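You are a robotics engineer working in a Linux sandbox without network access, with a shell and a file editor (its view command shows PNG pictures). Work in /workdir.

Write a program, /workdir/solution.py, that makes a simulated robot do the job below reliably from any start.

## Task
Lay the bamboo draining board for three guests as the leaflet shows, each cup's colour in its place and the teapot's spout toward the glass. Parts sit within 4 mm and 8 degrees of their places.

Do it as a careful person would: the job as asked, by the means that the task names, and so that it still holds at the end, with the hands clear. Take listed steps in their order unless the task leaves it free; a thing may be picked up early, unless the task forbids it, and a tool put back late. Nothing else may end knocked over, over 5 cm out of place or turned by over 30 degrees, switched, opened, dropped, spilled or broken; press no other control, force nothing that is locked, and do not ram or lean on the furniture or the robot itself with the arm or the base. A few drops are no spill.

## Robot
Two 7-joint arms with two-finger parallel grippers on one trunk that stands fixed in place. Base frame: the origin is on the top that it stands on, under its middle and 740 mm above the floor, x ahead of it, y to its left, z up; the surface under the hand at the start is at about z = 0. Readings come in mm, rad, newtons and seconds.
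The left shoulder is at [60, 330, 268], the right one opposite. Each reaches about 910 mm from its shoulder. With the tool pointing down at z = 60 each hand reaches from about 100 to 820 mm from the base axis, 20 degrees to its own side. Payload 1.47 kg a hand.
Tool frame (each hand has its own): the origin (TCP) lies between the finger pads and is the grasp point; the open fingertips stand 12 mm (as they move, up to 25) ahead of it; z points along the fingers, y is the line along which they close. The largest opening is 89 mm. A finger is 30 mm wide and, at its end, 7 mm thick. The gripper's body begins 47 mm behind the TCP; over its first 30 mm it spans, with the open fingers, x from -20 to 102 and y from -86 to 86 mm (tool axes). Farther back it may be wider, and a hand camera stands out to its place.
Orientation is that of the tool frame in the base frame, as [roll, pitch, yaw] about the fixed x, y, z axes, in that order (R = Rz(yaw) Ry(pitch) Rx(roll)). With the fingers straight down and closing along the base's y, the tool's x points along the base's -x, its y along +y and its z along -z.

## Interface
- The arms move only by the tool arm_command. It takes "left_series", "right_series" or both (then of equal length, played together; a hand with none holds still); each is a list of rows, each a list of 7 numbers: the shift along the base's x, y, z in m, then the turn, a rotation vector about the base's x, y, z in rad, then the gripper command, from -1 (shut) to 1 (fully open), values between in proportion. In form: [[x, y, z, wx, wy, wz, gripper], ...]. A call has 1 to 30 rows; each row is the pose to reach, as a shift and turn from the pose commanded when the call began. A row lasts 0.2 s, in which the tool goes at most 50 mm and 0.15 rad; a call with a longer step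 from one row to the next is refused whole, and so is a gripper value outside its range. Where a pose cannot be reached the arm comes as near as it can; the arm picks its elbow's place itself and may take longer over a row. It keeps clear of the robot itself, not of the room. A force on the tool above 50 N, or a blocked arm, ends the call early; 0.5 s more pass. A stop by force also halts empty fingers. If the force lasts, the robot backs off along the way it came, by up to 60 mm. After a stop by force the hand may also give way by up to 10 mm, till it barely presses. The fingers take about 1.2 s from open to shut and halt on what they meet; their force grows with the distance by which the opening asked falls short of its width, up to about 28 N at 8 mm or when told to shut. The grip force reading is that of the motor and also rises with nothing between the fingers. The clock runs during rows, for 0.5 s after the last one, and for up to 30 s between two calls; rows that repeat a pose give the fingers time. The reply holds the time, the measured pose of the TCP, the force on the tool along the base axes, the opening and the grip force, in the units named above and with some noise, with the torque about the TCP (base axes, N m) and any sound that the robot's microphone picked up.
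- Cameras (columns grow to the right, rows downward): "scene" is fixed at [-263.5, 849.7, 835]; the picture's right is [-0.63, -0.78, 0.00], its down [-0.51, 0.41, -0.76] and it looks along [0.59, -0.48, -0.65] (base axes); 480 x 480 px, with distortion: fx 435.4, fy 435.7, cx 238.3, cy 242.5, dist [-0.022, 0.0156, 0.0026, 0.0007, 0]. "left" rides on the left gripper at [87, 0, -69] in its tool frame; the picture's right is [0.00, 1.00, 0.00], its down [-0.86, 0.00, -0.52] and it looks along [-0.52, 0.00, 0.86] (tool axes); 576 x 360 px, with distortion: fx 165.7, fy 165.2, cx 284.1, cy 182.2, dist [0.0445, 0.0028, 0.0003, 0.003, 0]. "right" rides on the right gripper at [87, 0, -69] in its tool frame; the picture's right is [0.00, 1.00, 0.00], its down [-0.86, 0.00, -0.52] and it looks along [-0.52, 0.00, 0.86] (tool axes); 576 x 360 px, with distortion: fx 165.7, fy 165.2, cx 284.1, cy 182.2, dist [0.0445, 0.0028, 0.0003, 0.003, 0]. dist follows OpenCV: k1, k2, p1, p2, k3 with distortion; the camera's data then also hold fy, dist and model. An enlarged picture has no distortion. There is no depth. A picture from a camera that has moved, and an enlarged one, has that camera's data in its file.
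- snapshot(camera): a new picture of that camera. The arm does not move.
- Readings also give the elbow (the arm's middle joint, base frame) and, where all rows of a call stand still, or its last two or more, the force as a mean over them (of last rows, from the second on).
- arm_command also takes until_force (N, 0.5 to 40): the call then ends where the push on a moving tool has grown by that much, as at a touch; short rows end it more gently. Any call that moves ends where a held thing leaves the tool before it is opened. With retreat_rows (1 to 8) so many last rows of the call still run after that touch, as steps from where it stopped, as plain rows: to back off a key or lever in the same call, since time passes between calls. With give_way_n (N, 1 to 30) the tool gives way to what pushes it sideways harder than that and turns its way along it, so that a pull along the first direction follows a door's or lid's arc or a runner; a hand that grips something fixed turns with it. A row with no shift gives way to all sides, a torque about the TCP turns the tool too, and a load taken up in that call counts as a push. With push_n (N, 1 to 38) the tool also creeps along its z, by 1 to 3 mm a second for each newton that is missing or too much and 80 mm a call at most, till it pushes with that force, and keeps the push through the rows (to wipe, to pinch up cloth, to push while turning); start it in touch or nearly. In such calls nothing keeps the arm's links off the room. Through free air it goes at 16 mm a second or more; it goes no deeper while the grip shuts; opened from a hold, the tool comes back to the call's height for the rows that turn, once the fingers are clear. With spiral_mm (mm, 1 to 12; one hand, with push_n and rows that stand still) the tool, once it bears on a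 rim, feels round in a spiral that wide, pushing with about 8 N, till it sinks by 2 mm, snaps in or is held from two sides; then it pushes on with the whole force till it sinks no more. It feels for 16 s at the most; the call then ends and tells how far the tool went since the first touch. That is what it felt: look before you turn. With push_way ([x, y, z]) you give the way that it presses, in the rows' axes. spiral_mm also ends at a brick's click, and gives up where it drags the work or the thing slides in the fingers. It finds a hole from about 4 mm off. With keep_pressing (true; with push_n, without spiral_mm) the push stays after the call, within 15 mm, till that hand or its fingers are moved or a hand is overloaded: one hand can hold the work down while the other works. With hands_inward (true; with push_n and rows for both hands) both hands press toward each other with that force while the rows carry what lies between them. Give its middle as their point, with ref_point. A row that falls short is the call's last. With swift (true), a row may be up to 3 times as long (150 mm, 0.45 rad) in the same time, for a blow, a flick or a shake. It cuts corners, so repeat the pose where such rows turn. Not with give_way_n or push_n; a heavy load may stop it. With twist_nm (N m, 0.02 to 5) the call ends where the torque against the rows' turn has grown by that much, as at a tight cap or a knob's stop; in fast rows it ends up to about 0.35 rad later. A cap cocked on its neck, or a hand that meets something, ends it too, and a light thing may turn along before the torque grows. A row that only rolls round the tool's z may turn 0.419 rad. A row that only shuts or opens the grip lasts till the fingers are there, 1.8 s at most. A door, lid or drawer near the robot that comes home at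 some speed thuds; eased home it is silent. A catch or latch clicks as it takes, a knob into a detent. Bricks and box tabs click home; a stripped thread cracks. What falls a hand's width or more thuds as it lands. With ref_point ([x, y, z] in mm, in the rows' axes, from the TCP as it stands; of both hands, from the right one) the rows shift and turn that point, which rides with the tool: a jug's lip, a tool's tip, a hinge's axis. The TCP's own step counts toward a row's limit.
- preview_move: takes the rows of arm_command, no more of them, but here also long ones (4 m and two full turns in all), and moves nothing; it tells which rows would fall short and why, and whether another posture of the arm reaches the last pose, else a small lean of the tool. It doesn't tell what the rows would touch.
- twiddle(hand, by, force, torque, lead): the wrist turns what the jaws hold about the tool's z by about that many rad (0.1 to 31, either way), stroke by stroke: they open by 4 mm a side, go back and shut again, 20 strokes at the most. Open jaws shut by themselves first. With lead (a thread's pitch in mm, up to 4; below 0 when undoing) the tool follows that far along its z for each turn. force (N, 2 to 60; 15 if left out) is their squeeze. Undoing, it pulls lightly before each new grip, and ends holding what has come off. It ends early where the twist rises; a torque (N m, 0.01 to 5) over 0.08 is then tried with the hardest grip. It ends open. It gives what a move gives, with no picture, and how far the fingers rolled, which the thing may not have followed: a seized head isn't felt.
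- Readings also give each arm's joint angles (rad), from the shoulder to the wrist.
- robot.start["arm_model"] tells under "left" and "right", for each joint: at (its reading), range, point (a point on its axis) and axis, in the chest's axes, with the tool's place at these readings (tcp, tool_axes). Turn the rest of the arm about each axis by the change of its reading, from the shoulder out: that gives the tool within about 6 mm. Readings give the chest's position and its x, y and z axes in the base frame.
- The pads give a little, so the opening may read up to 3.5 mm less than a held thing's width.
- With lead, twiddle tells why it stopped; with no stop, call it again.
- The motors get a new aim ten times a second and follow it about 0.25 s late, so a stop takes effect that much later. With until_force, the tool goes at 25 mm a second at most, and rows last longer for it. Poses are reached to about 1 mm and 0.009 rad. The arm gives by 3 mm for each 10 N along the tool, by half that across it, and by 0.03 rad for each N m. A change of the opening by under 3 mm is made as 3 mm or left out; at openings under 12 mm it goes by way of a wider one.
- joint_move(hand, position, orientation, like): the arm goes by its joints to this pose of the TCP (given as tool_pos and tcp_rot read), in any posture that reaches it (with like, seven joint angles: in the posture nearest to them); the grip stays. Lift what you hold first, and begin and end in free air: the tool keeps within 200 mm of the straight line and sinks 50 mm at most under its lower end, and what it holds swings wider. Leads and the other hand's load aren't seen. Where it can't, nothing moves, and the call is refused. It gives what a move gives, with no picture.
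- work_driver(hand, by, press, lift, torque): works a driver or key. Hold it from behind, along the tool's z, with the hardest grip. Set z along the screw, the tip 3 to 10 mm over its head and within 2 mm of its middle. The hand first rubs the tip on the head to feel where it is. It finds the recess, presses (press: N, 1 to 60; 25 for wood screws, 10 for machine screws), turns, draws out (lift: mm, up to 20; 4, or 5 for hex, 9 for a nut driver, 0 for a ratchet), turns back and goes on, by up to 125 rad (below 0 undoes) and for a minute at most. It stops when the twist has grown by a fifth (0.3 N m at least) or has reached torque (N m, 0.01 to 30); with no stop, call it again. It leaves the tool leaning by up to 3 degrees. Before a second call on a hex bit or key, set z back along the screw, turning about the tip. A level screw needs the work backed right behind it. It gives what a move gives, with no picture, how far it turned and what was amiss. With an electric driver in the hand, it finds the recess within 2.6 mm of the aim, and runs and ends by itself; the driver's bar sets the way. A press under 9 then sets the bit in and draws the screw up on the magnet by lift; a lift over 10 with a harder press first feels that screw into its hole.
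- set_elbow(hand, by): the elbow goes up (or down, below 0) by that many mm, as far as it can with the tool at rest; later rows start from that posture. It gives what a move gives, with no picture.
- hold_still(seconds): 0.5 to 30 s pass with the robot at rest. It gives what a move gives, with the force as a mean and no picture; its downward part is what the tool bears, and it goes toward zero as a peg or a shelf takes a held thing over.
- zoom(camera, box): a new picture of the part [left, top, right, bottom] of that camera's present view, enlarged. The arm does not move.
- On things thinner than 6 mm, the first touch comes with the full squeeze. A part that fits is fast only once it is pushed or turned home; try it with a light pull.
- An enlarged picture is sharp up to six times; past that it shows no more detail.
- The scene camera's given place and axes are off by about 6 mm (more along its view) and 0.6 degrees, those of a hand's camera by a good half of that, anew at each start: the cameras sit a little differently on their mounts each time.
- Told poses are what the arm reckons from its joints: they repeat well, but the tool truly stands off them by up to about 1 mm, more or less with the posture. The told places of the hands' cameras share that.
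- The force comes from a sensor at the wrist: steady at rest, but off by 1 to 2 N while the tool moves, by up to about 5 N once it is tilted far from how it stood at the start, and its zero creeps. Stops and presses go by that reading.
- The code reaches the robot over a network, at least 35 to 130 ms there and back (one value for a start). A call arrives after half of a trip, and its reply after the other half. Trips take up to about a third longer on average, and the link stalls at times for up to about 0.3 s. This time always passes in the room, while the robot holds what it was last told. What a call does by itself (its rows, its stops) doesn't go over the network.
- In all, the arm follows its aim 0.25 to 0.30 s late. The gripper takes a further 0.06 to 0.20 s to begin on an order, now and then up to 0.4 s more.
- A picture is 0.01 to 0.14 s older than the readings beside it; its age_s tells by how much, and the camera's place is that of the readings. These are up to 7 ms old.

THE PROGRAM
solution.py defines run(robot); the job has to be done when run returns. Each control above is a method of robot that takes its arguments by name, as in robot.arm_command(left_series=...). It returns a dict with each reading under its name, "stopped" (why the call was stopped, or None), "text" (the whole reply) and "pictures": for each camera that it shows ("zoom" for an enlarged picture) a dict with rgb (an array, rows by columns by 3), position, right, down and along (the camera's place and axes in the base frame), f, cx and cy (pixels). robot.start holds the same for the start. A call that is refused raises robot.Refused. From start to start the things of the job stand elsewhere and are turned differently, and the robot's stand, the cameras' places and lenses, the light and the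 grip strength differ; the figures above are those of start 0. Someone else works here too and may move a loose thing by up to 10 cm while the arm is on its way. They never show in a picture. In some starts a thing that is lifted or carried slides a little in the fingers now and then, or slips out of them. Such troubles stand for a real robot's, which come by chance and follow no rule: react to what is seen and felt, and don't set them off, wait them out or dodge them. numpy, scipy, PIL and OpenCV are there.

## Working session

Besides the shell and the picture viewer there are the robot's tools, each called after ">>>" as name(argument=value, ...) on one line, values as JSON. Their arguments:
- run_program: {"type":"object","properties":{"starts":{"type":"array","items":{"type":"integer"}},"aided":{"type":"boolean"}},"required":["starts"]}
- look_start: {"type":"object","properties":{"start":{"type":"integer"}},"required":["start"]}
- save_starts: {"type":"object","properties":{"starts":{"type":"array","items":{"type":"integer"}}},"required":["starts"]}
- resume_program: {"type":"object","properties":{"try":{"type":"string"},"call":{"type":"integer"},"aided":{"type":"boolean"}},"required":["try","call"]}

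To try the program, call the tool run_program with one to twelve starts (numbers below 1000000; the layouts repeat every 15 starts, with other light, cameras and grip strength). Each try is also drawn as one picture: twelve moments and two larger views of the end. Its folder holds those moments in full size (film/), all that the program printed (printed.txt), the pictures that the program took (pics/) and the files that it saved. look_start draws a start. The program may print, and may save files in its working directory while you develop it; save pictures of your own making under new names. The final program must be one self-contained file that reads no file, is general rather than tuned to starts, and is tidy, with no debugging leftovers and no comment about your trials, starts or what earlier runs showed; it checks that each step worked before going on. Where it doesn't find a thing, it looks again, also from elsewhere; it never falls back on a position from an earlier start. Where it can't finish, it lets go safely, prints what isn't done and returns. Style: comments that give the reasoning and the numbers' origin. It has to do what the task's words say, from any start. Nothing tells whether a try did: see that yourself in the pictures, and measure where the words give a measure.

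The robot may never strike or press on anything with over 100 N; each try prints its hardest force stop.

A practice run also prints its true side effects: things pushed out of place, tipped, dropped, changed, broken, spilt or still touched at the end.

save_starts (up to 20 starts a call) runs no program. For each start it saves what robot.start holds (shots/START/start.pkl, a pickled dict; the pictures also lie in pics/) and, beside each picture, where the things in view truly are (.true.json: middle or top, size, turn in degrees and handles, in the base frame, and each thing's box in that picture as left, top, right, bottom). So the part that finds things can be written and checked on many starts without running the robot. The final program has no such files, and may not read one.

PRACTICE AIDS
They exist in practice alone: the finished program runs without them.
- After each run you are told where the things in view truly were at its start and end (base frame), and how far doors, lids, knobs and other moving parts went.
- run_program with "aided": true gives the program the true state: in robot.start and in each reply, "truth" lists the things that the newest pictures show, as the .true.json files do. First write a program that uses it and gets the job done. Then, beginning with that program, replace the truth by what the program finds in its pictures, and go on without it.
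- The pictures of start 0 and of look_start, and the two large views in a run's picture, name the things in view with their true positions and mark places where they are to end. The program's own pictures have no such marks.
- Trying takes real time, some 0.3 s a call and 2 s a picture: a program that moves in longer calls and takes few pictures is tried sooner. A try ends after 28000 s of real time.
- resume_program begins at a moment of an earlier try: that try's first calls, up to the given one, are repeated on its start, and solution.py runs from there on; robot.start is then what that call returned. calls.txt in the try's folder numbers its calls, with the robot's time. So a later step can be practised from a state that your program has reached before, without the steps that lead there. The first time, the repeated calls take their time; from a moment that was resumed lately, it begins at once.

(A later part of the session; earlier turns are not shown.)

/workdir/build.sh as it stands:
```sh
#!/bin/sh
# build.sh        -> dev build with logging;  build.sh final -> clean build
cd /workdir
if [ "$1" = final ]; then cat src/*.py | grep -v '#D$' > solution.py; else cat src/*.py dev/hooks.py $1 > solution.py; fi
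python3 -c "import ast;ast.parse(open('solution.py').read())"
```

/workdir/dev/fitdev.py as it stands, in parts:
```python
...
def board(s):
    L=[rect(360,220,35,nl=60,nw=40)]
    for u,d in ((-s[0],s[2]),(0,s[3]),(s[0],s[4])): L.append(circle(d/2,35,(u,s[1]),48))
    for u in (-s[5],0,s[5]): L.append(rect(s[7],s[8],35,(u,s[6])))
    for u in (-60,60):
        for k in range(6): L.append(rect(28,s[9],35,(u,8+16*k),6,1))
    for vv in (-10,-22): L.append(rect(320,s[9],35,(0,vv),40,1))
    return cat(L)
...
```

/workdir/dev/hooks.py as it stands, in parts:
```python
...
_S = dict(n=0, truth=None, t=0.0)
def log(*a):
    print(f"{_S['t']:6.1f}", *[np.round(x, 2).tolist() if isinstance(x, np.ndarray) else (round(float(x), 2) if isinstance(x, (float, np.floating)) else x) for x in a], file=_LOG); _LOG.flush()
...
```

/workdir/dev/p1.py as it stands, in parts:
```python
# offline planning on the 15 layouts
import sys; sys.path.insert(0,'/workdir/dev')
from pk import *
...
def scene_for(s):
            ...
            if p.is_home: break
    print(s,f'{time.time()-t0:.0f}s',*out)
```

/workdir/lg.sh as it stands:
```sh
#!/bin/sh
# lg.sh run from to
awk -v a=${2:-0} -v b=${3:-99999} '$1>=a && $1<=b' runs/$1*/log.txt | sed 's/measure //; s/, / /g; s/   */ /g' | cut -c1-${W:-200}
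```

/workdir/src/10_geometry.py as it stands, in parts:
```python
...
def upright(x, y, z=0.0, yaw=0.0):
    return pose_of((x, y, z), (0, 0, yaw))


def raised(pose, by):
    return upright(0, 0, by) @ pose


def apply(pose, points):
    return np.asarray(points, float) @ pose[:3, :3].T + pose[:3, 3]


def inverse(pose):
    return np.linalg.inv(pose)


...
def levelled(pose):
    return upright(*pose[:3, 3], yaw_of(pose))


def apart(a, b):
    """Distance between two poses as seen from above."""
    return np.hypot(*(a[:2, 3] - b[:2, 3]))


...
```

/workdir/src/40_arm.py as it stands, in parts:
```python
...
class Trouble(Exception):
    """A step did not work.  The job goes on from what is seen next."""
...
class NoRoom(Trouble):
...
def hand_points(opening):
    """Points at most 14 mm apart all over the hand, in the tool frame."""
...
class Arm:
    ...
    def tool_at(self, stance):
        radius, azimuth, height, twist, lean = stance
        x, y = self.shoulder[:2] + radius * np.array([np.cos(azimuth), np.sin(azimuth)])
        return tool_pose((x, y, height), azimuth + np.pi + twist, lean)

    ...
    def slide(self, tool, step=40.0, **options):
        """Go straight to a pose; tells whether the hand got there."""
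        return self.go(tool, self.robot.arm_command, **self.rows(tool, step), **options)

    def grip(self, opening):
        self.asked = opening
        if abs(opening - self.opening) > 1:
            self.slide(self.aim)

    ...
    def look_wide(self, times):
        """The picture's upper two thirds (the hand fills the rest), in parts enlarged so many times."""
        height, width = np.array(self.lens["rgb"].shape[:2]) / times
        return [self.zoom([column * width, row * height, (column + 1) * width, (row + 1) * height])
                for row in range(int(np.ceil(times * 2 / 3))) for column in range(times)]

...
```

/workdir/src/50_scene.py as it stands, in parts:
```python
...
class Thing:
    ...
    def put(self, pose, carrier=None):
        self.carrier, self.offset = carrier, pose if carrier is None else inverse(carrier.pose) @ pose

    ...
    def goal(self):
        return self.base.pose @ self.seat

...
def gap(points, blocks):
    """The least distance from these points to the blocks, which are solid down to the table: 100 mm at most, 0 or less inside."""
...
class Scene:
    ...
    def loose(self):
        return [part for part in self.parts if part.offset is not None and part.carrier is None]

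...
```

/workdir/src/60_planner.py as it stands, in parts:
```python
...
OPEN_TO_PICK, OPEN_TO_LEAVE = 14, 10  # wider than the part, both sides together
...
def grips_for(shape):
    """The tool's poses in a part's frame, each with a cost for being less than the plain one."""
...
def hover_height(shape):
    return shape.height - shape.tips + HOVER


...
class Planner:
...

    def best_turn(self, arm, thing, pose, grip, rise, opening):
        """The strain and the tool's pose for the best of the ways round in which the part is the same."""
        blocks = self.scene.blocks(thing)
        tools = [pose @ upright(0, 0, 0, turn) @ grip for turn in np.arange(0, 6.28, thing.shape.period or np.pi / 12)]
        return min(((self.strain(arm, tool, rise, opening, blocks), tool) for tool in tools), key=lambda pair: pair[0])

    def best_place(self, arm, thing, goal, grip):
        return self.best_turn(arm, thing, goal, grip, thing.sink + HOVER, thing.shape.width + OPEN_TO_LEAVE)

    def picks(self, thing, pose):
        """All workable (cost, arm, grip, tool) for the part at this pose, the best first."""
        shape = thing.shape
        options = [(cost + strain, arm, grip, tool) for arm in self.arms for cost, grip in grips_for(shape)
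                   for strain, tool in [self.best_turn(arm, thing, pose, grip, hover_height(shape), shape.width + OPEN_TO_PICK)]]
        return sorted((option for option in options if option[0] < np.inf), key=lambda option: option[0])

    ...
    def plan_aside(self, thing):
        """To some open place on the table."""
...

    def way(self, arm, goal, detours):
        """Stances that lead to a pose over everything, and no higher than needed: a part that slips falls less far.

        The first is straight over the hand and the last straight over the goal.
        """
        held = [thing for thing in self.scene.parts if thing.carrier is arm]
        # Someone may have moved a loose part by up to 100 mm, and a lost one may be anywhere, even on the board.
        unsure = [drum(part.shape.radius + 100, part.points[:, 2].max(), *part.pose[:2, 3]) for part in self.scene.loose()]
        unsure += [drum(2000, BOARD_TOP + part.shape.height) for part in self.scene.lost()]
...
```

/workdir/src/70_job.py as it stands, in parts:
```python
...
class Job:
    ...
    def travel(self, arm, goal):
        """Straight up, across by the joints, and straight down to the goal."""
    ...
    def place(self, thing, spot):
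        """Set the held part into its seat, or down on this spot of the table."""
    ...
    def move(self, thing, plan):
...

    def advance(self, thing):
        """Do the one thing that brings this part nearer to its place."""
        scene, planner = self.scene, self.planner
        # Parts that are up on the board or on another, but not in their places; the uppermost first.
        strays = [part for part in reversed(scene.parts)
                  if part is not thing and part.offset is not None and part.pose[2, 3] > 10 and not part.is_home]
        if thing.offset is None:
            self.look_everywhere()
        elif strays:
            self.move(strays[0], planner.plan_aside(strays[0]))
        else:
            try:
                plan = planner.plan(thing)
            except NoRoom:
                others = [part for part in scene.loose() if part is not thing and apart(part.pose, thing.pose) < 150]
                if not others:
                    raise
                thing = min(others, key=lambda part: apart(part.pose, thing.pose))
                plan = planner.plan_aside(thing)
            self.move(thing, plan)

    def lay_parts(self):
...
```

```bash
cd /workdir && python3 - <<'EOF'
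import sys; sys.path.insert(0,'dev'); from ed import sub
sub('60_planner.py', [
('''    def best_turn(self, arm, thing, pose, grip, rise, opening):
        """The strain and the tool's pose for the best of the ways round in which the part is the same."""
        blocks = self.scene.blocks(thing)
''','''    def best_turn(self, arm, thing, pose, grip, rise, opening, gone=()):
        """The strain and the tool's pose for the best of the ways round in which the part is the same."""
        blocks = self.scene.blocks(thing, *gone)
'''),
('''    def picks(self, thing, pose):
        """All workable (cost, arm, grip, tool) for the part at this pose, the best first."""
        shape = thing.shape
        options = [(cost + strain, arm, grip, tool) for arm in self.arms for cost, grip in grips_for(shape)
                   for strain, tool in [self.best_turn(arm, thing, pose, grip, hover_height(shape), shape.width + OPEN_TO_PICK)]]
''','''    def picks(self, thing, pose, gone=()):
        """All workable (cost, arm, grip, tool) for the part at this pose, the best first."""
        rise, opening = hover_height(thing.shape), thing.shape.width + OPEN_TO_PICK
        options = [(cost + strain, arm, grip, tool) for arm in self.arms for cost, grip in grips_for(thing.shape)
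                   for strain, tool in [self.best_turn(arm, thing, pose, grip, rise, opening, gone)]]
'''),
('''    def way(self, arm, goal, detours):''','''    def in_the_way(self, thing):
        """The parts that have to go before a hand gets at this one, the uppermost first.

        With all its neighbours gone, each that leaves room after all is let back, the early steps first.
        """
        pose = levelled(thing.pose)
        gone = [part for part in self.scene.parts
                if part is not thing and part.offset is not None and apart(part.pose, pose) < 170]
        if not self.picks(thing, pose, gone):
            raise NoRoom(f"no hand has room to move the {thing.name}")
        for part in gone:
            others = [other for other in gone if other is not part]
            if part.carrier not in gone and self.picks(thing, pose, others):
                gone = others
        return gone[::-1]

    def way(self, arm, goal, detours):'''),
])
sub('70_job.py', [
('''    def advance(self, thing):
        """Do the one thing that brings this part nearer to its place."""
        scene, planner = self.scene, self.planner
        # Parts that are up on the board or on another, but not in their places; the uppermost first.
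        strays = [part for part in reversed(scene.parts)
''','''    def set_aside(self, thing):
        """Bring a part out into the open, after whatever hems it in."""
        for part in [*self.planner.in_the_way(thing), thing]:
            self.move(part, self.planner.plan_aside(part))

    def advance(self, thing):
        """Do the one thing that brings this part nearer to its place."""
        # Parts that are up on the board or on another, but not in their places; the uppermost first.
        strays = [part for part in reversed(self.scene.parts)
'''),
('''            self.move(strays[0], planner.plan_aside(strays[0]))
        else:
            try:
                plan = planner.plan(thing)
            except NoRoom:
                others = [part for part in scene.loose() if part is not thing and apart(part.pose, thing.pose) < 150]
                if not others:
                    raise
                thing = min(others, key=lambda part: apart(part.pose, thing.pose))
                plan = planner.plan_aside(thing)
            self.move(thing, plan)
''','''            self.set_aside(strays[0])
        else:
            try:
                plan = self.planner.plan(thing)
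            except NoRoom:
                self.set_aside(thing)
            else:
                self.move(thing, plan)
'''),
])
EOF
cat > dev/p6.py <<'EOF'
import sys; sys.path.insert(0,'/workdir/dev')
from p1 import *
rng=np.random.default_rng(2)
N=int(sys.argv[1])
for it in range(N):
    s=int(rng.choice([0,1,4,5,8,9,13])); job=scene_for(s); sc=job.scene; pl=job.planner
    for a in job.arms: a.aim=a.pose=a.tool_at((330,0,450,0,0))
    k=int(rng.integers(3,15)); p=sc.parts[k]
    for q in sc.parts[:k]: q.put(q.goal,q.base)
    for _ in range(200):
        loc=(rng.uniform(-165,165),rng.uniform(-95,95),35,rng.normal(0,0.5))
        pose=sc.board.pose@upright(*loc)
        p.put(pose); hull=apply(pose,np.vstack(p.shape.hulls)); hull[:,2]=36
        if gap(hull,np.array([r for q in sc.parts[:k] for r in q.blocks()]))>0: break
    else: continue
    if pl.picks(p,levelled(p.pose)): continue
    t0=time.time()
    try:
        g=pl.in_the_way(p); out=[]
        for q in [*g,p]:
            out.append(q.name); P=pl.plan_aside(q); q.put(P.spot)
        print(s,np.round(loc,0),out,f'{time.time()-t0:.0f}s')
    except Trouble as e: print(s,np.round(loc,0),p.name,'FAIL',e,[q.name for q in g])
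EOF
time python3 dev/p6.py 220
```

```text
9 [-66.  60.  35.  -1.] ['leaf jar', "green cups' coaster"] 4s
4 [-74.  30.  35.   0.] ['lid', 'teapot', 'white aroma cup'] 6s
8 [-71.  78.  35.   0.] ['lid', 'teapot', 'white aroma cup'] 5s
9 [64. 74. 35.  0.] ['lid', 'teapot', 'blue aroma cup'] 6s
5 [ 6. 34. 35.  1.] ['lid', 'teapot', "green cups' coaster"] 3s
1 [53.  8. 35. -0.] ['teapot', 'sieve'] 3s
13 [-122.   60.   35.    0.] ['leaf jar', "blue cups' coaster"] 3s
13 [-116.   81.   35.   -0.] ['leaf jar', "blue cups' coaster"] 3s
13 [-7. 69. 35. -0.] ['lid', 'teapot', "blue cups' coaster"] 4s
5 [-85.  17.  35.  -0.] ['lid', 'teapot', 'white aroma cup'] 5s
5 [-118.   85.   35.    0.] ['leaf jar', "white cups' coaster"] 4s
5 [-63.  18.  35.   1.] ['lid', 'teapot', 'blue tasting cup'] 9s
0 [-26.  82.  35.   1.] ['lid', 'teapot', "green cups' coaster"] 4s
1 [140.  72.  35.  -0.] green cups' coaster FAIL no hand has room to move the glass aside ['sieve', 'glass']
4 [78. 17. 35.  0.] ['lid', 'teapot', 'green aroma cup'] 6s
13 [55. 22. 35.  1.] ['lid', 'teapot', 'blue aroma cup'] 7s
5 [68.  5. 35.  0.] ['lid', 'teapot', 'blue tasting cup'] 8s
4 [75. 26. 35.  0.] ['lid', 'teapot', 'blue aroma cup'] 6s
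5 [-121.   35.   35.   -0.] ['leaf jar', "blue cups' coaster"] 5s
0 [21. 10. 35.  1.] ['lid', 'teapot', "green cups' coaster"] 3s
13 [-74.  13.  35.   1.] ['lid', 'teapot', 'white tasting cup'] 8s
9 [78. -4. 35. -0.] ['lid', 'teapot', "green cups' coaster"] 4s
13 [72. 70. 35. -0.] ['lid', 'teapot', 'white aroma cup'] 6s
9 [-59.  69.  35.   0.] ['lid', 'teapot', 'green aroma cup'] 5s
1 [-16.  86.  35.   0.] ['lid', 'teapot', "blue cups' coaster"] 5s
8 [-27.  87.  35.   0.] ['lid', 'teapot', "blue cups' coaster"] 5s
0 [-77.  10.  35.   1.] ['leaf jar', 'teapot'] 1s
13 [-130.   28.   35.   -1.] ['leaf jar', "blue cups' coaster"] 3s
1 [101.  93.  35.  -0.] ['lid', 'teapot', "blue cups' coaster"] 3s
0 [62. 20. 35. -1.] ['lid', 'teapot', 'green aroma cup'] 5s
4 [-121.    1.   35.    0.] ["green cups' coaster", "blue cups' coaster"] 5s
9 [60. 85. 35. -0.] ['lid', 'teapot', 'white aroma cup'] 6s
8 [55. 81. 35.  0.] ['sieve', 'blue aroma cup'] 6s
1 [-96.  -7.  35.   0.] ['leaf jar', 'teapot'] 2s
8 [-158.  -26.   35.    1.] ["green cups' coaster", "blue cups' coaster"] 3s
1 [-6. 69. 35. -0.] ['lid', 'teapot', "white cups' coaster"] 4s
13 [120.  11.  35.  -0.] ['sieve', 'glass', "white cups' coaster"] 4s
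0 [-67.  85.  35.  -0.] ['lid', 'teapot', 'green tasting cup'] 5s
13 [125.  11.  35.   1.] ['sieve', 'glass', "blue cups' coaster"] 5s
1 [60. 71. 35.  0.] ['lid', 'teapot', 'blue aroma cup'] 5s
5 [-94.  56.  35.   1.] ['lid', 'teapot', "green cups' coaster"] 4s
0 [-58.   3.  35.   0.] ['lid', 'teapot', 'white tasting cup'] 6s
13 [-42.  74.  35.   1.] ['lid', 'teapot', 'white aroma cup'] 7s
real	5m21.236s
user	5m18.386s
sys	0m0.610s
```

```bash
cd /workdir && cat > dev/x11.py <<'EOF'

# dev only: let parts go over hemmed-in places of the board
_rng = np.random.default_rng(int(_tm.time() * 1000) % 2**31)
_all = {"teapot": (-95, -3), "blue cups' coaster": (60, -10), "white tasting cup": (-62, 12), "green aroma cup": (62, 15)}
_victims = {k: _all[k] for k in _rng.choice(list(_all), 2, replace=False)}
_carry = Job.carry
def _drop_carry(self, thing, spot, sink):
    if thing.name in _victims and spot is None:
        x, y = _victims.pop(thing.name); arm = thing.carrier
        _, tool = self.planner.best_place(arm, thing, thing.goal, inverse(thing.offset))
        where = (self.scene.board.pose @ upright(x, y, 35))[:3, 3]
        tool = upright(*(where - thing.goal[:3, 3])) @ tool
        for up in range(2, 90, 2):
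            if gap(apply(raised(tool, up), hand_points(round(thing.shape.width + 12))), self.scene.blocks(thing)) > 2: break
        self.travel(arm, raised(tool, up + 60)); arm.slide(raised(tool, up), 8, until_force=4)
        asked = arm.asked; log('DROP', thing.name, 'from', (inverse(self.scene.board.pose) @ thing.pose)[:3, 3])
        arm.grip(thing.shape.width + 10); arm.slide(raised(arm.aim, 50)); arm.grip(asked)
        v = arm.look_wide(1); key = thing.name.split()[-1]
        T = [t for t in _S['truth'] if key in t['name']]
        if T:
            t = min(T, key=lambda t: np.hypot(*(np.array(t['centre'][:2]) - thing.pose[:2, 3])))
            log('LANDED', t['name'], apply(inverse(self.scene.board.pose), t['centre']), 'tilt', t.get('tilt')); print('dropped', t['name'], 'tilt', t.get('tilt'), 'z', t['centre'][2])
        raise Trouble(f"the {thing.name} has slipped")
    return _carry(self, thing, spot, sink)
Job.carry = _drop_carry
EOF
./build.sh dev/x11.py
```

```text
(no output)
```

>>> run_program(starts=[180,181,184,185], aided=true)

```text
start 180: the program ran to its end; ended at 1359 s after 1126 calls; force stops 0; side effects: none; picture: runs/025_start180/film.png
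truly, at the start (base frame, mm): bamboo draining board middle [291.0, 266.0, 18.0], turned -81.0 degrees; oblong coaster middle [264.0, 531.0, 9.0], turned 92.0 degrees; green aroma cup middle [479.0, 147.0, 25.0], turned 91.0 degrees; green tasting cup middle [451.0, 22.0, 16.0], turned -96.0 degrees; oblong coaster middle [349.0, 535.0, 9.0], turned -91.0 degrees; white aroma cup middle [308.0, -218.0, 25.0], turned 62.0 degrees; white tasting cup middle [526.0, -183.0, 16.0], turned 118.0 degrees; oblong coaster middle [456.0, 538.0, 9.0], turned -142.0 degrees; blue aroma cup middle [373.0, -5.0, 25.0], turned -133.0 degrees; blue tasting cup middle [554.0, -80.0, 16.0], turned -118.0 degrees; stone pot rest middle [326.0, 665.0, 9.0], turned 91.0 degrees; small clay teapot middle [429.0, 771.0, 25.0], turned -140.0 degrees; small clay lid middle [559.0, 573.0, 15.0], turned -71.0 degrees; glass sharing cup middle [398.0, -118.0, 33.0], turned 122.0 degrees; steel leaf sieve middle [129.0, -67.0, 13.0], turned -58.0 degrees; black leaf jar middle [535.0, 39.0, 37.0], turned -3.0 degrees
truly, at the end (base frame, mm): bamboo draining board middle [291.0, 266.0, 18.0], turned -81.0 degrees; oblong coaster middle [226.0, 255.0, 38.0], turned -81.0 degrees; green aroma cup middle [479.0, 147.0, 25.0], turned 91.0 degrees; green tasting cup middle [451.0, 22.0, 16.0], turned -96.0 degrees; oblong coaster middle [293.0, 202.0, 44.0], turned 100.0 degrees; white aroma cup middle [308.0, -218.0, 25.0], turned 62.0 degrees; white tasting cup middle [526.0, -183.0, 16.0], turned 118.0 degrees; oblong coaster middle [209.0, 366.0, 38.0], turned -81.0 degrees; blue aroma cup middle [373.0, -5.0, 25.0], turned -133.0 degrees; blue tasting cup middle [554.0, -80.0, 16.0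], turned -118.0 degrees; stone pot rest middle [338.0, 274.0, 38.0], turned 41.0 degrees; small clay teapot middle [338.0, 274.0, 67.0], turned -81.0 degrees; small clay lid middle [339.0, 274.0, 100.0], turned -167.0 degrees; glass sharing cup middle [357.0, 157.0, 62.0], turned 146.0 degrees; steel leaf sieve middle [357.0, 157.0, 92.0], turned -20.0 degrees; black leaf jar middle [320.0, 390.0, 66.0], turned 21.0 degrees
the left hand met something
dropped oblong coaster tilt 0 z 44.0
the blue cups' coaster has slipped
things have moved round the blue cups' coaster
the sieve is in its place after all
the blue cups' coaster has slipped
the lid is in its place after all
the lid is in its place after all
the lid is in its place after all
the lid is in its place after all
the lid is in its place after all
the lid is in its place after all
the lid is in its place after all
the lid is in its place after all
the lid is in its place after all
the lid is in its place after all
the lid is in its place after all
giving up on the blue cups' coaster
Not done: blue cups' coaster, green aroma cup, white aroma cup, blue aroma cup, green tasting cup, white tasting cup, blue tasting cup

start 181: the program ran to its end; ended at 1357 s after 1119 calls; force stops 0; side effects: none; picture: runs/025_start181/film.png
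truly, at the start (base frame, mm): bamboo draining board middle [320.0, 60.0, 18.0], turned -90.0 degrees; oblong coaster middle [117.0, 9.0, 9.0], turned 73.0 degrees; green aroma cup middle [471.0, -262.0, 25.0], turned 25.0 degrees; green tasting cup middle [466.0, -190.0, 16.0], turned 1.0 degrees; oblong coaster middle [460.0, 295.0, 9.0], turned -174.0 degrees; white aroma cup middle [112.0, -123.0, 25.0], turned 53.0 degrees; white tasting cup middle [359.0, -417.0, 16.0], turned -54.0 degrees; oblong coaster middle [153.0, 167.0, 9.0], turned -94.0 degrees; blue aroma cup middle [535.0, -233.0, 25.0], turned -10.0 degrees; blue tasting cup middle [382.0, -257.0, 16.0], turned 94.0 degrees; stone pot rest middle [629.0, 405.0, 9.0], turned -143.0 degrees; small clay teapot middle [480.0, 579.0, 25.0], turned 22.0 degrees; small clay lid middle [519.0, 403.0, 15.0], turned -159.0 degrees; glass sharing cup middle [253.0, -264.0, 33.0], turned -45.0 degrees; steel leaf sieve middle [555.0, -331.0, 13.0], turned -170.0 degrees; black leaf jar middle [480.0, -100.0, 37.0], turned 171.0 degrees
truly, at the end (base frame, mm): bamboo draining board middle [320.0, 60.0, 18.0], turned -90.0 degrees; oblong coaster middle [255.0, -54.0, 38.0], turned 90.0 degrees; green aroma cup middle [334.0, -1.0, 60.0], turned 59.0 degrees; green tasting cup middle [466.0, -190.0, 16.0], turned 1.0 degrees; oblong coaster middle [255.0, 173.0, 38.0], turned 90.0 degrees; white aroma cup middle [112.0, -123.0, 25.0], turned 53.0 degrees; white tasting cup middle [359.0, -417.0, 16.0], turned -54.0 degrees; oblong coaster middle [255.0, 60.0, 38.0], turned -90.0 degrees; blue aroma cup middle [535.0, -233.0, 25.0], turned -10.0 degrees; blue tasting cup middle [382.0, -257.0, 16.0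], turned 94.0 degrees; stone pot rest middle [369.0, 60.0, 38.0], turned 127.0 degrees; small clay teapot middle [369.0, 61.0, 67.0], turned -89.0 degrees; small clay lid middle [370.0, 59.0, 100.0], turned 144.0 degrees; glass sharing cup middle [368.0, -58.0, 62.0], turned -90.0 degrees; steel leaf sieve middle [368.0, -58.0, 92.0], turned -124.0 degrees; black leaf jar middle [369.0, 178.0, 66.0], turned 172.0 degrees
the right arm stopped on its way
dropped green aroma cup tilt 0 z 60.0
the green aroma cup has slipped
the lid is in its place after all
the lid is in its place after all
the lid is in its place after all
the lid is in its place after all
the lid is in its place after all
the lid is in its place after all
the lid is in its place after all
the lid is in its place after all
the lid is in its place after all
the lid is in its place after all
the lid is in its place after all
the lid is in its place after all
the lid is in its place after all
the lid is in its place after all
giving up on the green aroma cup
Not done: green aroma cup, white aroma cup, blue aroma cup, green tasting cup, white tasting cup, blue tasting cup

start 184: the program ran to its end; ended at 1356 s after 1125 calls; force stops 0; side effects: none; picture: runs/025_start184/film.png
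truly, at the start (base frame, mm): bamboo draining board middle [320.0, -90.0, 18.0], turned -90.0 degrees; oblong coaster middle [112.0, 142.0, 9.0], turned -130.0 degrees; green aroma cup middle [485.0, -256.0, 25.0], turned -134.0 degrees; green tasting cup middle [238.0, -346.0, 16.0], turned -160.0 degrees; oblong coaster middle [434.0, 194.0, 9.0], turned -114.0 degrees; white aroma cup middle [493.0, -190.0, 25.0], turned -146.0 degrees; white tasting cup middle [251.0, -553.0, 16.0], turned -7.0 degrees; oblong coaster middle [196.0, 287.0, 9.0], turned 96.0 degrees; blue aroma cup middle [493.0, -333.0, 25.0], turned -152.0 degrees; blue tasting cup middle [366.0, -411.0, 16.0], turned -163.0 degrees; stone pot rest middle [113.0, -25.0, 9.0], turned -5.0 degrees; small clay teapot middle [576.0, 241.0, 25.0], turned 68.0 degrees; small clay lid middle [374.0, 334.0, 15.0], turned -125.0 degrees; glass sharing cup middle [156.0, -432.0, 33.0], turned 90.0 degrees; steel leaf sieve middle [384.0, -559.0, 13.0], turned 57.0 degrees; black leaf jar middle [508.0, -479.0, 37.0], turned 14.0 degrees
truly, at the end (base frame, mm): bamboo draining board middle [320.0, -90.0, 18.0], turned -90.0 degrees; oblong coaster middle [254.0, -89.0, 38.0], turned -90.0 degrees; green aroma cup middle [485.0, -256.0, 25.0], turned -134.0 degrees; green tasting cup middle [238.0, -346.0, 16.0], turned -160.0 degrees; oblong coaster middle [254.0, 23.0, 38.0], turned -90.0 degrees; white aroma cup middle [493.0, -190.0, 25.0], turned -146.0 degrees; white tasting cup middle [251.0, -553.0, 16.0], turned -7.0 degrees; oblong coaster middle [308.0, -147.0, 44.0], turned -90.0 degrees; blue aroma cup middle [493.0, -333.0, 25.0], turned -152.0 degrees; blue tasting cup middle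 [366.0, -411.0, 16.0], turned -163.0 degrees; stone pot rest middle [368.0, -90.0, 38.0], turned -40.0 degrees; small clay teapot middle [369.0, -91.0, 67.0], turned -90.0 degrees; small clay lid middle [369.0, -92.0, 100.0], turned 176.0 degrees; glass sharing cup middle [368.0, -208.0, 62.0], turned 149.0 degrees; steel leaf sieve middle [368.0, -208.0, 92.0], turned 113.0 degrees; black leaf jar middle [368.0, 28.0, 66.0], turned 73.0 degrees
the pot rest has slipped
the glass has slid in the fingers
the sieve is not where it was
dropped oblong coaster tilt 0 z 44.0
the blue cups' coaster has slipped
the sieve is in its place after all
the sieve is in its place after all
the sieve is in its place after all
the sieve is in its place after all
the sieve is in its place after all
the sieve is in its place after all
the sieve is in its place after all
the sieve is in its place after all
the sieve is in its place after all
the sieve is in its place after all
the sieve is in its place after all
the sieve is in its place after all
the sieve is in its place after all
the sieve is in its place after all
giving up on the blue cups' coaster
Not done: blue cups' coaster, green aroma cup, white aroma cup, blue aroma cup, green tasting cup, white tasting cup, blue tasting cup

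start 185: the program ran to its end; ended at 1087 s after 1344 calls; force stops 0; side effects: none; picture: runs/025_start185/film.png
truly, at the start (base frame, mm): bamboo draining board middle [288.0, -120.0, 18.0], turned -92.0 degrees; oblong coaster middle [287.0, 181.0, 9.0], turned -84.0 degrees; green aroma cup middle [222.0, -512.0, 25.0], turned -80.0 degrees; green tasting cup middle [470.0, -329.0, 16.0], turned -157.0 degrees; oblong coaster middle [429.0, 244.0, 9.0], turned -24.0 degrees; white aroma cup middle [495.0, -31.0, 25.0], turned 65.0 degrees; white tasting cup middle [276.0, -434.0, 16.0], turned -9.0 degrees; oblong coaster middle [391.0, 142.0, 9.0], turned -166.0 degrees; blue aroma cup middle [580.0, -402.0, 25.0], turned 106.0 degrees; blue tasting cup middle [435.0, -464.0, 16.0], turned 15.0 degrees; stone pot rest middle [383.0, 398.0, 9.0], turned 152.0 degrees; small clay teapot middle [107.0, 120.0, 25.0], turned -92.0 degrees; small clay lid middle [537.0, 361.0, 15.0], turned -7.0 degrees; glass sharing cup middle [335.0, -613.0, 33.0], turned 2.0 degrees; steel leaf sieve middle [595.0, -507.0, 13.0], turned 89.0 degrees; black leaf jar middle [454.0, -224.0, 37.0], turned 153.0 degrees
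truly, at the end (base frame, mm): bamboo draining board middle [288.0, -120.0, 18.0], turned -92.0 degrees; oblong coaster middle [287.0, 181.0, 9.0], turned -84.0 degrees; green aroma cup middle [222.0, -512.0, 25.0], turned -80.0 degrees; green tasting cup middle [470.0, -329.0, 16.0], turned -157.0 degrees; oblong coaster middle [429.0, 244.0, 9.0], turned -24.0 degrees; white aroma cup middle [495.0, -31.0, 25.0], turned 65.0 degrees; white tasting cup middle [276.0, -434.0, 16.0], turned -9.0 degrees; oblong coaster middle [391.0, 142.0, 9.0], turned -166.0 degrees; blue aroma cup middle [580.0, -402.0, 25.0], turned 106.0 degrees; blue tasting cup middle [435.0, -464.0, 16.0], turned 15.0 degrees; stone pot rest middle [336.0, -121.0, 38.0], turned 77.0 degrees; small clay teapot middle [285.0, -25.0, 60.0], turned -90.0 degrees; small clay lid middle [537.0, 361.0, 15.0], turned -7.0 degrees; glass sharing cup middle [333.0, -239.0, 62.0], turned 60.0 degrees; steel leaf sieve middle [595.0, -507.0, 13.0], turned 89.0 degrees; black leaf jar middle [340.0, -3.0, 66.0], turned -180.0 degrees
dropped small clay teapot tilt 0 z 60.0
the teapot has slipped
the leaf jar is in its place after all
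the leaf jar is in its place after all
the leaf jar is in its place after all
the leaf jar is in its place after all
the leaf jar is in its place after all
the leaf jar is in its place after all
the leaf jar is in its place after all
the leaf jar is in its place after all
the leaf jar is in its place after all
the leaf jar is in its place after all
the leaf jar is in its place after all
the leaf jar is in its place after all
the leaf jar is in its place after all
the leaf jar is in its place after all
giving up on the teapot
Not done: teapot, sieve, lid, green cups' coaster, white cups' coaster, blue cups' coaster, green aroma cup, white aroma cup, blue aroma cup, green tasting cup, white tasting cup, blue tasting cup
```

```bash
cd /workdir && for s in 180 181 184; do echo == $s; grep -nE "plan|TROUBLE|STOPPED|DROP|LANDED|stopped" runs/025_start$s/log.txt | grep -v "after all" | cut -c1-260 | head -34; done
```

```text
== 180
27: 105.4 leaf jar plan 0.0 left [556.22, -0.55, 47.87, 0.29, 0.0] None
55: 182.0 pot rest plan 0.0 left [426.67, 0.9, 29.44, -0.12, 0.0] None
81: 218.3 glass plan 0.0 right [398.84, 0.56, 39.44, -0.04, 0.0] None
106: 259.8 teapot plan 0.19 left [571.98, 0.88, 36.44, -0.19, 0.0] None
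132: 357.0 sieve plan 0.0 left [403.04, -1.4, 39.73, 0.09, 0.0] None
157: 393.6 lid plan 0.06 left [553.64, 0.45, 43.39, 1.12, 0.0] None
183: 439.0 green cups' coaster plan 5.18 left [459.37, 0.49, 35.02, 0.18, 0.52] None
207: 503.6 white cups' coaster plan 2.33 left [353.75, 0.62, 34.32, 0.92, 0.35] None
224: 532.8   stopped stopped in row 11 (left hand): the force on the tool changed by as much as was asked; the commanded pose now lies on the row's line, as far along as the tool got [0.29, 0.12, 1.01]
225: 533.7 TROUBLE (move) the left hand met something
234: 554.9 TROUBLE the left hand met something
235: 554.9 white cups' coaster plan 2.25 left [286.39, 0.78, 34.32, 0.82, 0.35] None
259: 594.0 blue cups' coaster plan 0.69 right [345.66, 1.06, 30.54, -1.06, 0.0] None
271: 628.0 DROP blue cups' coaster from [59.54, -9.72, 43.07]
272: 631.6 LANDED oblong coaster [59.65, -9.63, 44.49] tilt 0
273: 631.6 TROUBLE (move) the blue cups' coaster has slipped
307: 708.6 TROUBLE the blue cups' coaster has slipped
308: 708.6 blue cups' coaster plan 2.44 right [570.66, 1.16, 67.63, 0.58, 0.0] None
313: 733.4 TROUBLE (move) things have moved round the blue cups' coaster
314: 733.4 TROUBLE things have moved round the blue cups' coaster
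315: 733.4 sieve plan 0.0 right [569.89, 1.03, 118.96, -0.08, 0.0] [260.0, 1.05]
322: 743.4 blue cups' coaster plan 2.07 right [572.21, 1.15, 66.06, 0.58, 0.0] None
334: 757.6 STOPPED arm_command stopped in row 2 (right hand): the held thing left the tool; the commanded pose is now the measured one
335: 757.6 TROUBLE (move) the blue cups' coaster has slipped
369: 837.2 TROUBLE the blue cups' coaster has slipped
412: 981.8 lid plan 0.0 left [283.29, -0.2, 128.02, 0.1, 0.0] [470.0, 271.05]
420:1010.8 lid plan 0.0 left [282.9, -0.2, 128.02, 0.1, 0.0] [470.0, 271.05]
427:1017.0 lid plan 0.0 left [282.98, -0.2, 128.02, 0.1, 0.0] [470.0, 271.05]
434:1026.5 lid plan 0.0 left [283.01, -0.2, 128.02, 0.1, 0.0] [470.0, 271.05]
483:1160.5 lid plan 0.0 left [283.21, -0.2, 128.06, 0.1, 0.0] [470.0, 271.05]
491:1185.0 lid plan 0.0 left [283.17, -0.2, 128.06, 0.1, 0.0] [470.0, 271.05]
498:1192.2 lid plan 0.0 left [283.21, -0.2, 128.06, 0.1, 0.0] [470.0, 271.05]
505:1198.2 lid plan 0.0 left [283.15, -0.2, 128.06, 0.1, 0.0] [470.0, 271.05]
554:1319.3 lid plan 0.0 left [283.3, -0.2, 128.08, 0.1, 0.0] [470.0, 271.05]
== 181
27:  96.8 leaf jar plan 0.0 left [602.21, -0.8, 47.87, 0.27, 0.0] None
54: 172.3 pot rest plan 0.02 left [573.96, 0.13, 29.44, 0.65, 0.0] None
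78: 211.2 glass plan 0.08 left [624.79, -1.26, 39.44, 1.26, 0.0] None
101: 243.8 teapot plan 0.04 left [489.22, 0.54, 36.44, -0.16, 0.0] None
126: 334.8 sieve plan 0.0 right [494.58, -0.0, 39.73, 0.0, 0.0] None
154: 387.1 lid plan 0.0 left [464.19, 0.16, 43.39, 0.1, 0.0] None
181: 435.7 green cups' coaster plan 0.05 left [400.86, -0.08, 30.54, 0.19, 0.0] None
206: 476.5 white cups' coaster plan 2.17 left [196.89, -1.09, 32.75, -0.55, 0.17] None
231: 509.9 blue cups' coaster plan 4.15 right [377.91, 1.39, 32.75, -0.12, 0.17] None
244: 540.4 STOPPED joint_move stopped (right hand): the held thing left the tool; the commanded pose is now the measured one
245: 540.4 TROUBLE (move) the right arm stopped on its way
279: 608.6 TROUBLE the right arm stopped on its way
280: 608.6 blue cups' coaster plan 3.6 right [452.14, 1.61, 32.75, 1.07, 0.17] None
306: 701.8 STOPPED arm_command stopped in row 1 (right hand): it sank and bears again, or is held from two sides; the commanded pose is now the measured one
327: 708.2 green aroma cup plan 0.03 right [416.46, 0.16, 50.82, 0.62, 0.0] None
341: 732.5 DROP green aroma cup from [62.06, 14.8, 66.71]
342: 735.7 LANDED green aroma cup [61.97, 14.43, 59.81] tilt 0
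343: 735.7 TROUBLE (move) the green aroma cup has slipped
379: 824.8 TROUBLE the green aroma cup has slipped
380: 824.8 lid plan 0.0 left [411.02, -0.72, 128.15, -0.05, 0.0] [380.0, 307.46]
387: 852.0 lid plan 0.0 left [410.69, -0.72, 128.15, -0.04, 0.0] [380.0, 307.46]
394: 861.0 lid plan 0.0 left [410.75, -0.72, 128.15, -0.04, 0.0] [380.0, 307.46]
445:1010.5 lid plan 0.0 left [411.19, -0.72, 128.34, -0.05, 0.0] [380.0, 307.46]
453:1030.1 lid plan 0.0 left [410.64, -0.72, 128.34, -0.04, 0.0] [380.0, 307.46]
460:1040.0 lid plan 0.0 left [410.56, -0.72, 128.34, -0.04, 0.0] [380.0, 307.46]
467:1048.0 lid plan 0.0 left [410.57, -0.72, 128.34, -0.04, 0.0] [380.0, 307.46]
518:1170.2 lid plan 0.0 left [411.11, -0.72, 128.26, -0.05, 0.0] [380.0, 307.46]
526:1185.2 lid plan 0.0 left [410.68, -0.72, 128.26, -0.04, 0.0] [380.0, 307.46]
533:1191.9 lid plan 0.0 left [410.66, -0.72, 128.26, -0.04, 0.0] [380.0, 307.46]
540:1201.3 lid plan 0.0 left [410.68, -0.72, 128.26, -0.04, 0.0] [380.0, 307.46]
591:1318.5 lid plan 0.0 left [411.03, -0.72, 128.34, -0.04, 0.0] [380.0, 307.46]
599:1337.2 lid plan 0.0 left [410.49, -0.72, 128.34, -0.04, 0.0] [380.0, 307.46]
606:1344.5 lid plan 0.0 left [410.49, -0.72, 128.34, -0.04, 0.0] [380.0, 307.46]
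== 184
27: 103.1 leaf jar plan 0.0 right [472.13, -0.32, 47.87, 0.06, 0.0] None
50: 168.9 pot rest plan 1.1 left [359.77, -1.42, 31.67, 0.9, 0.17] None
63: 198.1 STOPPED arm_command stopped in row 4 (left hand): the held thing left the tool; the commanded pose is now the measured one
64: 198.1 TROUBLE (move) the pot rest has slipped
80: 246.5 TROUBLE the pot rest has slipped
81: 246.5 pot rest plan 1.11 left [365.59, -1.43, 31.67, 0.9, 0.17] None
106: 291.0 glass plan 2.62 right [141.64, -0.81, 43.28, 0.03, 0.35] None
119: 325.5 TROUBLE (move) the glass has slid in the fingers
120: 325.5 TROUBLE the glass has slid in the fingers
121: 325.5 glass plan 2.59 right [142.21, -0.82, 43.28, 0.03, 0.35] None
150: 365.1 teapot plan 0.11 left [524.81, -0.17, 36.44, 1.36, 0.0] None
177: 484.5 sieve plan 0.0 right [396.94, -0.62, 39.73, 0.09, 0.0] None
184: 519.5 TROUBLE (move) the sieve is not where it was
185: 519.5 TROUBLE the sieve is not where it was
186: 519.5 sieve plan 0.0 right [450.53, -0.69, 39.73, -0.09, 0.0] None
211: 551.3 lid plan 0.0 left [314.19, 0.01, 43.39, -0.01, 0.0] None
237: 592.0 green cups' coaster plan 0.01 right [642.55, 0.95, 30.54, 0.2, 0.0] None
261: 635.2 white cups' coaster plan 1.11 right [472.86, 1.46, 32.75, -0.59, -0.17] None
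284: 672.3 blue cups' coaster plan 4.66 left [150.46, -0.4, 35.02, 2.07, -0.52] None
296: 724.4 DROP blue cups' coaster from [60.07, -10.1, 56.72]
297: 727.8 LANDED oblong coaster [58.08, -11.49, 43.81] tilt 0
298: 727.8 TROUBLE (move) the blue cups' coaster has slipped
332: 804.4 TROUBLE the blue cups' coaster has slipped
333: 804.4 sieve plan 0.0 left [619.78, -1.05, 119.13, 0.0, 0.0] [470.0, 158.84]
341: 835.9 sieve plan 0.0 left [621.56, -1.05, 119.13, 0.0, 0.0] [470.0, 158.84]
348: 845.1 sieve plan 0.0 left [621.66, -1.05, 119.13, 0.0, 0.0] [470.0, 158.84]
396: 980.6 sieve plan 0.0 left [619.95, -1.05, 119.04, 0.0, 0.0] [470.0, 158.84]
404:1002.1 sieve plan 0.0 left [621.52, -1.05, 119.04, 0.0, 0.0] [470.0, 158.84]
411:1009.9 sieve plan 0.0 left [621.73, -1.05, 119.04, 0.0, 0.0] [470.0, 158.84]
418:1017.5 sieve plan 0.0 left [621.59, -1.05, 119.04, 0.0, 0.0] [470.0, 158.84]
466:1153.6 sieve plan 0.0 left [619.91, -1.05, 118.95, 0.0, 0.0] [470.0, 158.84]
474:1174.3 sieve plan 0.0 left [621.5, -1.05, 118.95, 0.0, 0.0] [470.0, 158.84]
481:1179.5 sieve plan 0.0 left [621.92, -1.05, 118.95, 0.0, 0.0] [470.0, 158.84]
488:1187.5 sieve plan 0.0 left [621.86, -1.05, 118.95, 0.0, 0.0] [470.0, 158.84]
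```

```bash
cd /workdir && W=210 ./lg.sh 025_start180 207 236; echo; W=210 ./lg.sh 025_start180 305 338; echo; W=210 ./lg.sh 025_start181 231 312
```

```text
 211.4 29 pot rest moved [0.61 -0.25 0.64] tilt 0.15 yaw -0.0 sup 0.64 seen 0.82 err [-0.4 -0.2 0.4] ttilt 0
 211.4 hold 58.0 [0.47 0.74 29.17]
 211.4 30 board moved [0.3 0.01 0.05] tilt 0.0 yaw 0.02 sup 0.92 seen 0.49 err [-0.9 -0.2 -0.7] ttilt 0
 214.0 over [0.44 -0.12 7.93] tool err [-0.12 -0.4 -0.07]
 215.8 down [0.01 -0.33 0.73] True
 218.3 31 board moved [-0.18 -0.04 0.14] tilt 0.0 yaw 0.03 sup 0.95 seen 0.37 err [-1.1 -0.2 -0.6] ttilt 0
 218.3 32 pot rest moved [-0.51 0.14 -0.6] tilt 0.13 yaw -0.0 sup 0.8 seen 1.0 err [-1.5 -0.8 0.1] ttilt 0
 218.3 left [-0.21 -0.81 -0.0] home True
 218.3 glass plan 0.0 right [398.84 0.56 39.44 -0.04 0.0] None
 218.3 travel left [[282.66 -0.2 98.7 0.1 0.0] [330.0 0.9 450.0 0.0 0.0]]
 226.7 travel right [[330.0 -0.9 450.0 0.0 0.0] [398.84 0.56 147.44 -0.04 0.0]]
 231.0 33 blue aroma cup moved [0.11 0.21 -0.0] tilt 0.0 yaw 0.0 sup 0.98 seen 1.0 err [0.4 0.1 0.0] ttilt 0
 231.0 34 glass moved [-0.22 -0.2 0.0] tilt 0.0 yaw 0.0 sup 0.85 seen 1.0 err [-0.6 0.2 0.0] ttilt 0
 234.3 35 glass moved [0.45 -0.01 0.37] tilt 0.0 yaw 0.0 sup 0.89 seen 1.0 err [-0.1 0.2 0.4] ttilt 0

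 321.6 51 teapot moved [-0.7 0.93 -0.08] tilt 0.25 yaw 0.41 sup 0.59 seen 0.99 err [-0.2 -1.0 -0.5] ttilt 0
 321.6 hold 58.0 [1.18 -0.71 36.73]
 321.6 52 board moved [-1.24 -0.42 -0.0] tilt 0.0 yaw 0.02 sup 0.95 seen 0.39 err [-0.9 -0.1 -0.6] ttilt 0
 321.6 53 pot rest moved [0.66 -0.13 -0.0] tilt 0.0 yaw 0.0 sup 0.8 seen 0.37 err [-0.7 -0.8 -0.1] ttilt 0
 321.6 54 board moved [-0.12 -0.05 0.0] tilt 0.0 yaw -0.05 sup 0.94 seen 0.39 err [-1.0 -0.2 -0.6] ttilt 0
 337.8 55 teapot moved [-0.46 -0.04 -0.03] tilt 0.08 yaw -0.45 sup 0.65 seen 0.99 err [-0.9 -0.6 -0.7] ttilt 0
 337.8 hold 58.0 [1.21 -1.18 36.76]
 337.8 56 board moved [-0.12 -0.2 -0.25] tilt 0.0 yaw -0.1 sup 0.95 seen 0.29 err [-1.0 -0.3 -0.8] ttilt 0
 337.8 57 pot rest moved [0.66 0.06 0.0] tilt 0.0 yaw 0.0 sup 0.72 seen 0.12 err [-0.8 -0.9 -0.3] ttilt 0

 233.1 35 glass moved [-0.99 -0.02 -0.18] tilt 0.12 yaw 0.0 sup 0.73 seen 0.29 err [-0.4 0.5 0.1] ttilt 0
 233.1 hold 56.1 [-0.53 -0.23 40.74]
 233.1 36 board moved [0.32 0.03 0.19] tilt 0.0 yaw 0.03 sup 0.96 seen 0.31 err [0.2 0.7 -0.3] ttilt 0
 233.1 37 board moved [-0.0 -0.03 0.0] tilt 0.0 yaw -0.0 sup 0.95 seen 0.31 err [0.2 0.7 -0.3] ttilt 0
 237.9 38 glass moved [0.03 0.09 0.48] tilt 0.12 yaw -0.0 sup 0.86 seen 0.29 err [-1.2 1.2 0.6] ttilt 0
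 237.9 hold 56.1 [-0.57 -0.32 40.26]
 237.9 39 board moved [-0.32 -0.2 -0.03] tilt 0.0 yaw -0.03 sup 0.97 seen 0.24 err [-0.1 0.5 -0.4] ttilt 0
 238.9 over [-0.47 0.05 8.38] tool err [-0.02 0.51 0.38]
 240.8 down [0.23 -0.05 0.98] True
 243.8 40 board moved [-0.29 -0.01 -0.09] tilt 0.0 yaw 0.0 sup 0.96 seen 0.33 err [-0.0 0.7 -0.4] ttilt 0
 243.8 41 glass moved [0.61 -0.22 -0.34] tilt 0.88 yaw -0.0 sup 0.74 seen 1.0 err [-0.2 1.3 0.7] ttilt 1
 243.8 left [0.45 0.55 0.0] home True
 243.8 teapot plan 0.04 left [489.22 0.54 36.44 -0.16 0.0] None
 243.8 travel left [[495.68 -0.9 221.44 0.12 -0.0] [489.22 0.54 221.44 -0.16 0.0]]
 253.8 42 teapot moved [0.2 -0.27 0.0] tilt 0.0 yaw -0.06 sup 0.82 seen 1.0 err [0.4 1.3 0.0] ttilt 0
 257.0 43 teapot moved [0.05 0.17 0.1] tilt 0.0 yaw -0.15 sup 0.67 seen 1.0 err [0.4 1.5 0.1] ttilt 0
 260.0 44 teapot moved [-0.14 0.15 -0.09] tilt 0.0 yaw -0.45 sup 0.65 seen 1.0 err [0.3 1.6 0.0] ttilt 0
 262.0 gripped 58.0 offset [-0.24 -0.25 36.9]
 262.0 45 teapot moved [-0.19 0.87 0.16] tilt 0.08 yaw -0.15 sup 0.68 seen 1.0 err [1.1 1.4 0.2] ttilt 0
 262.0 hold 58.0 [-0.09 -1.13 36.74]
 280.3 46 teapot moved [-0.02 -0.09 -0.68] tilt 0.51 yaw -3.04 sup 0.63 seen 1.0 err [1.5 1.2 0.5] ttilt 0
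 280.3 hold 58.0 [-0.14 -1.05 37.42]
 280.3 travel left [[489.39 0.54 161.53 -0.16 0.0] [408.41 -0.72 161.53 -0.79 -0.01]]
 301.2 47 teapot moved [-1.53 -0.15 0.27] tilt 0.21 yaw 0.12 sup 0.54 seen 1.0 err [-0.8 -1.2 0.7] ttilt 0
 301.2 hold 58.0 [-0.1 0.48 37.15]
 301.2 48 board moved [-0.09 -0.27 0.18] tilt 0.0 yaw 0.01 sup 0.95 seen 0.37 err [-0.1 0.4 -0.3] ttilt 0
 301.2 49 pot rest moved [0.07 0.43 -0.0] tilt 0.0 yaw 0.0 sup 0.79 seen 0.29 err [-1.1 0.8 0.2] ttilt 0
 301.2 50 board moved [0.09 0.02 0.0] tilt 0.0 yaw 0.01 sup 0.95 seen 0.37 err [-0.0 0.5 -0.3] ttilt 0
```

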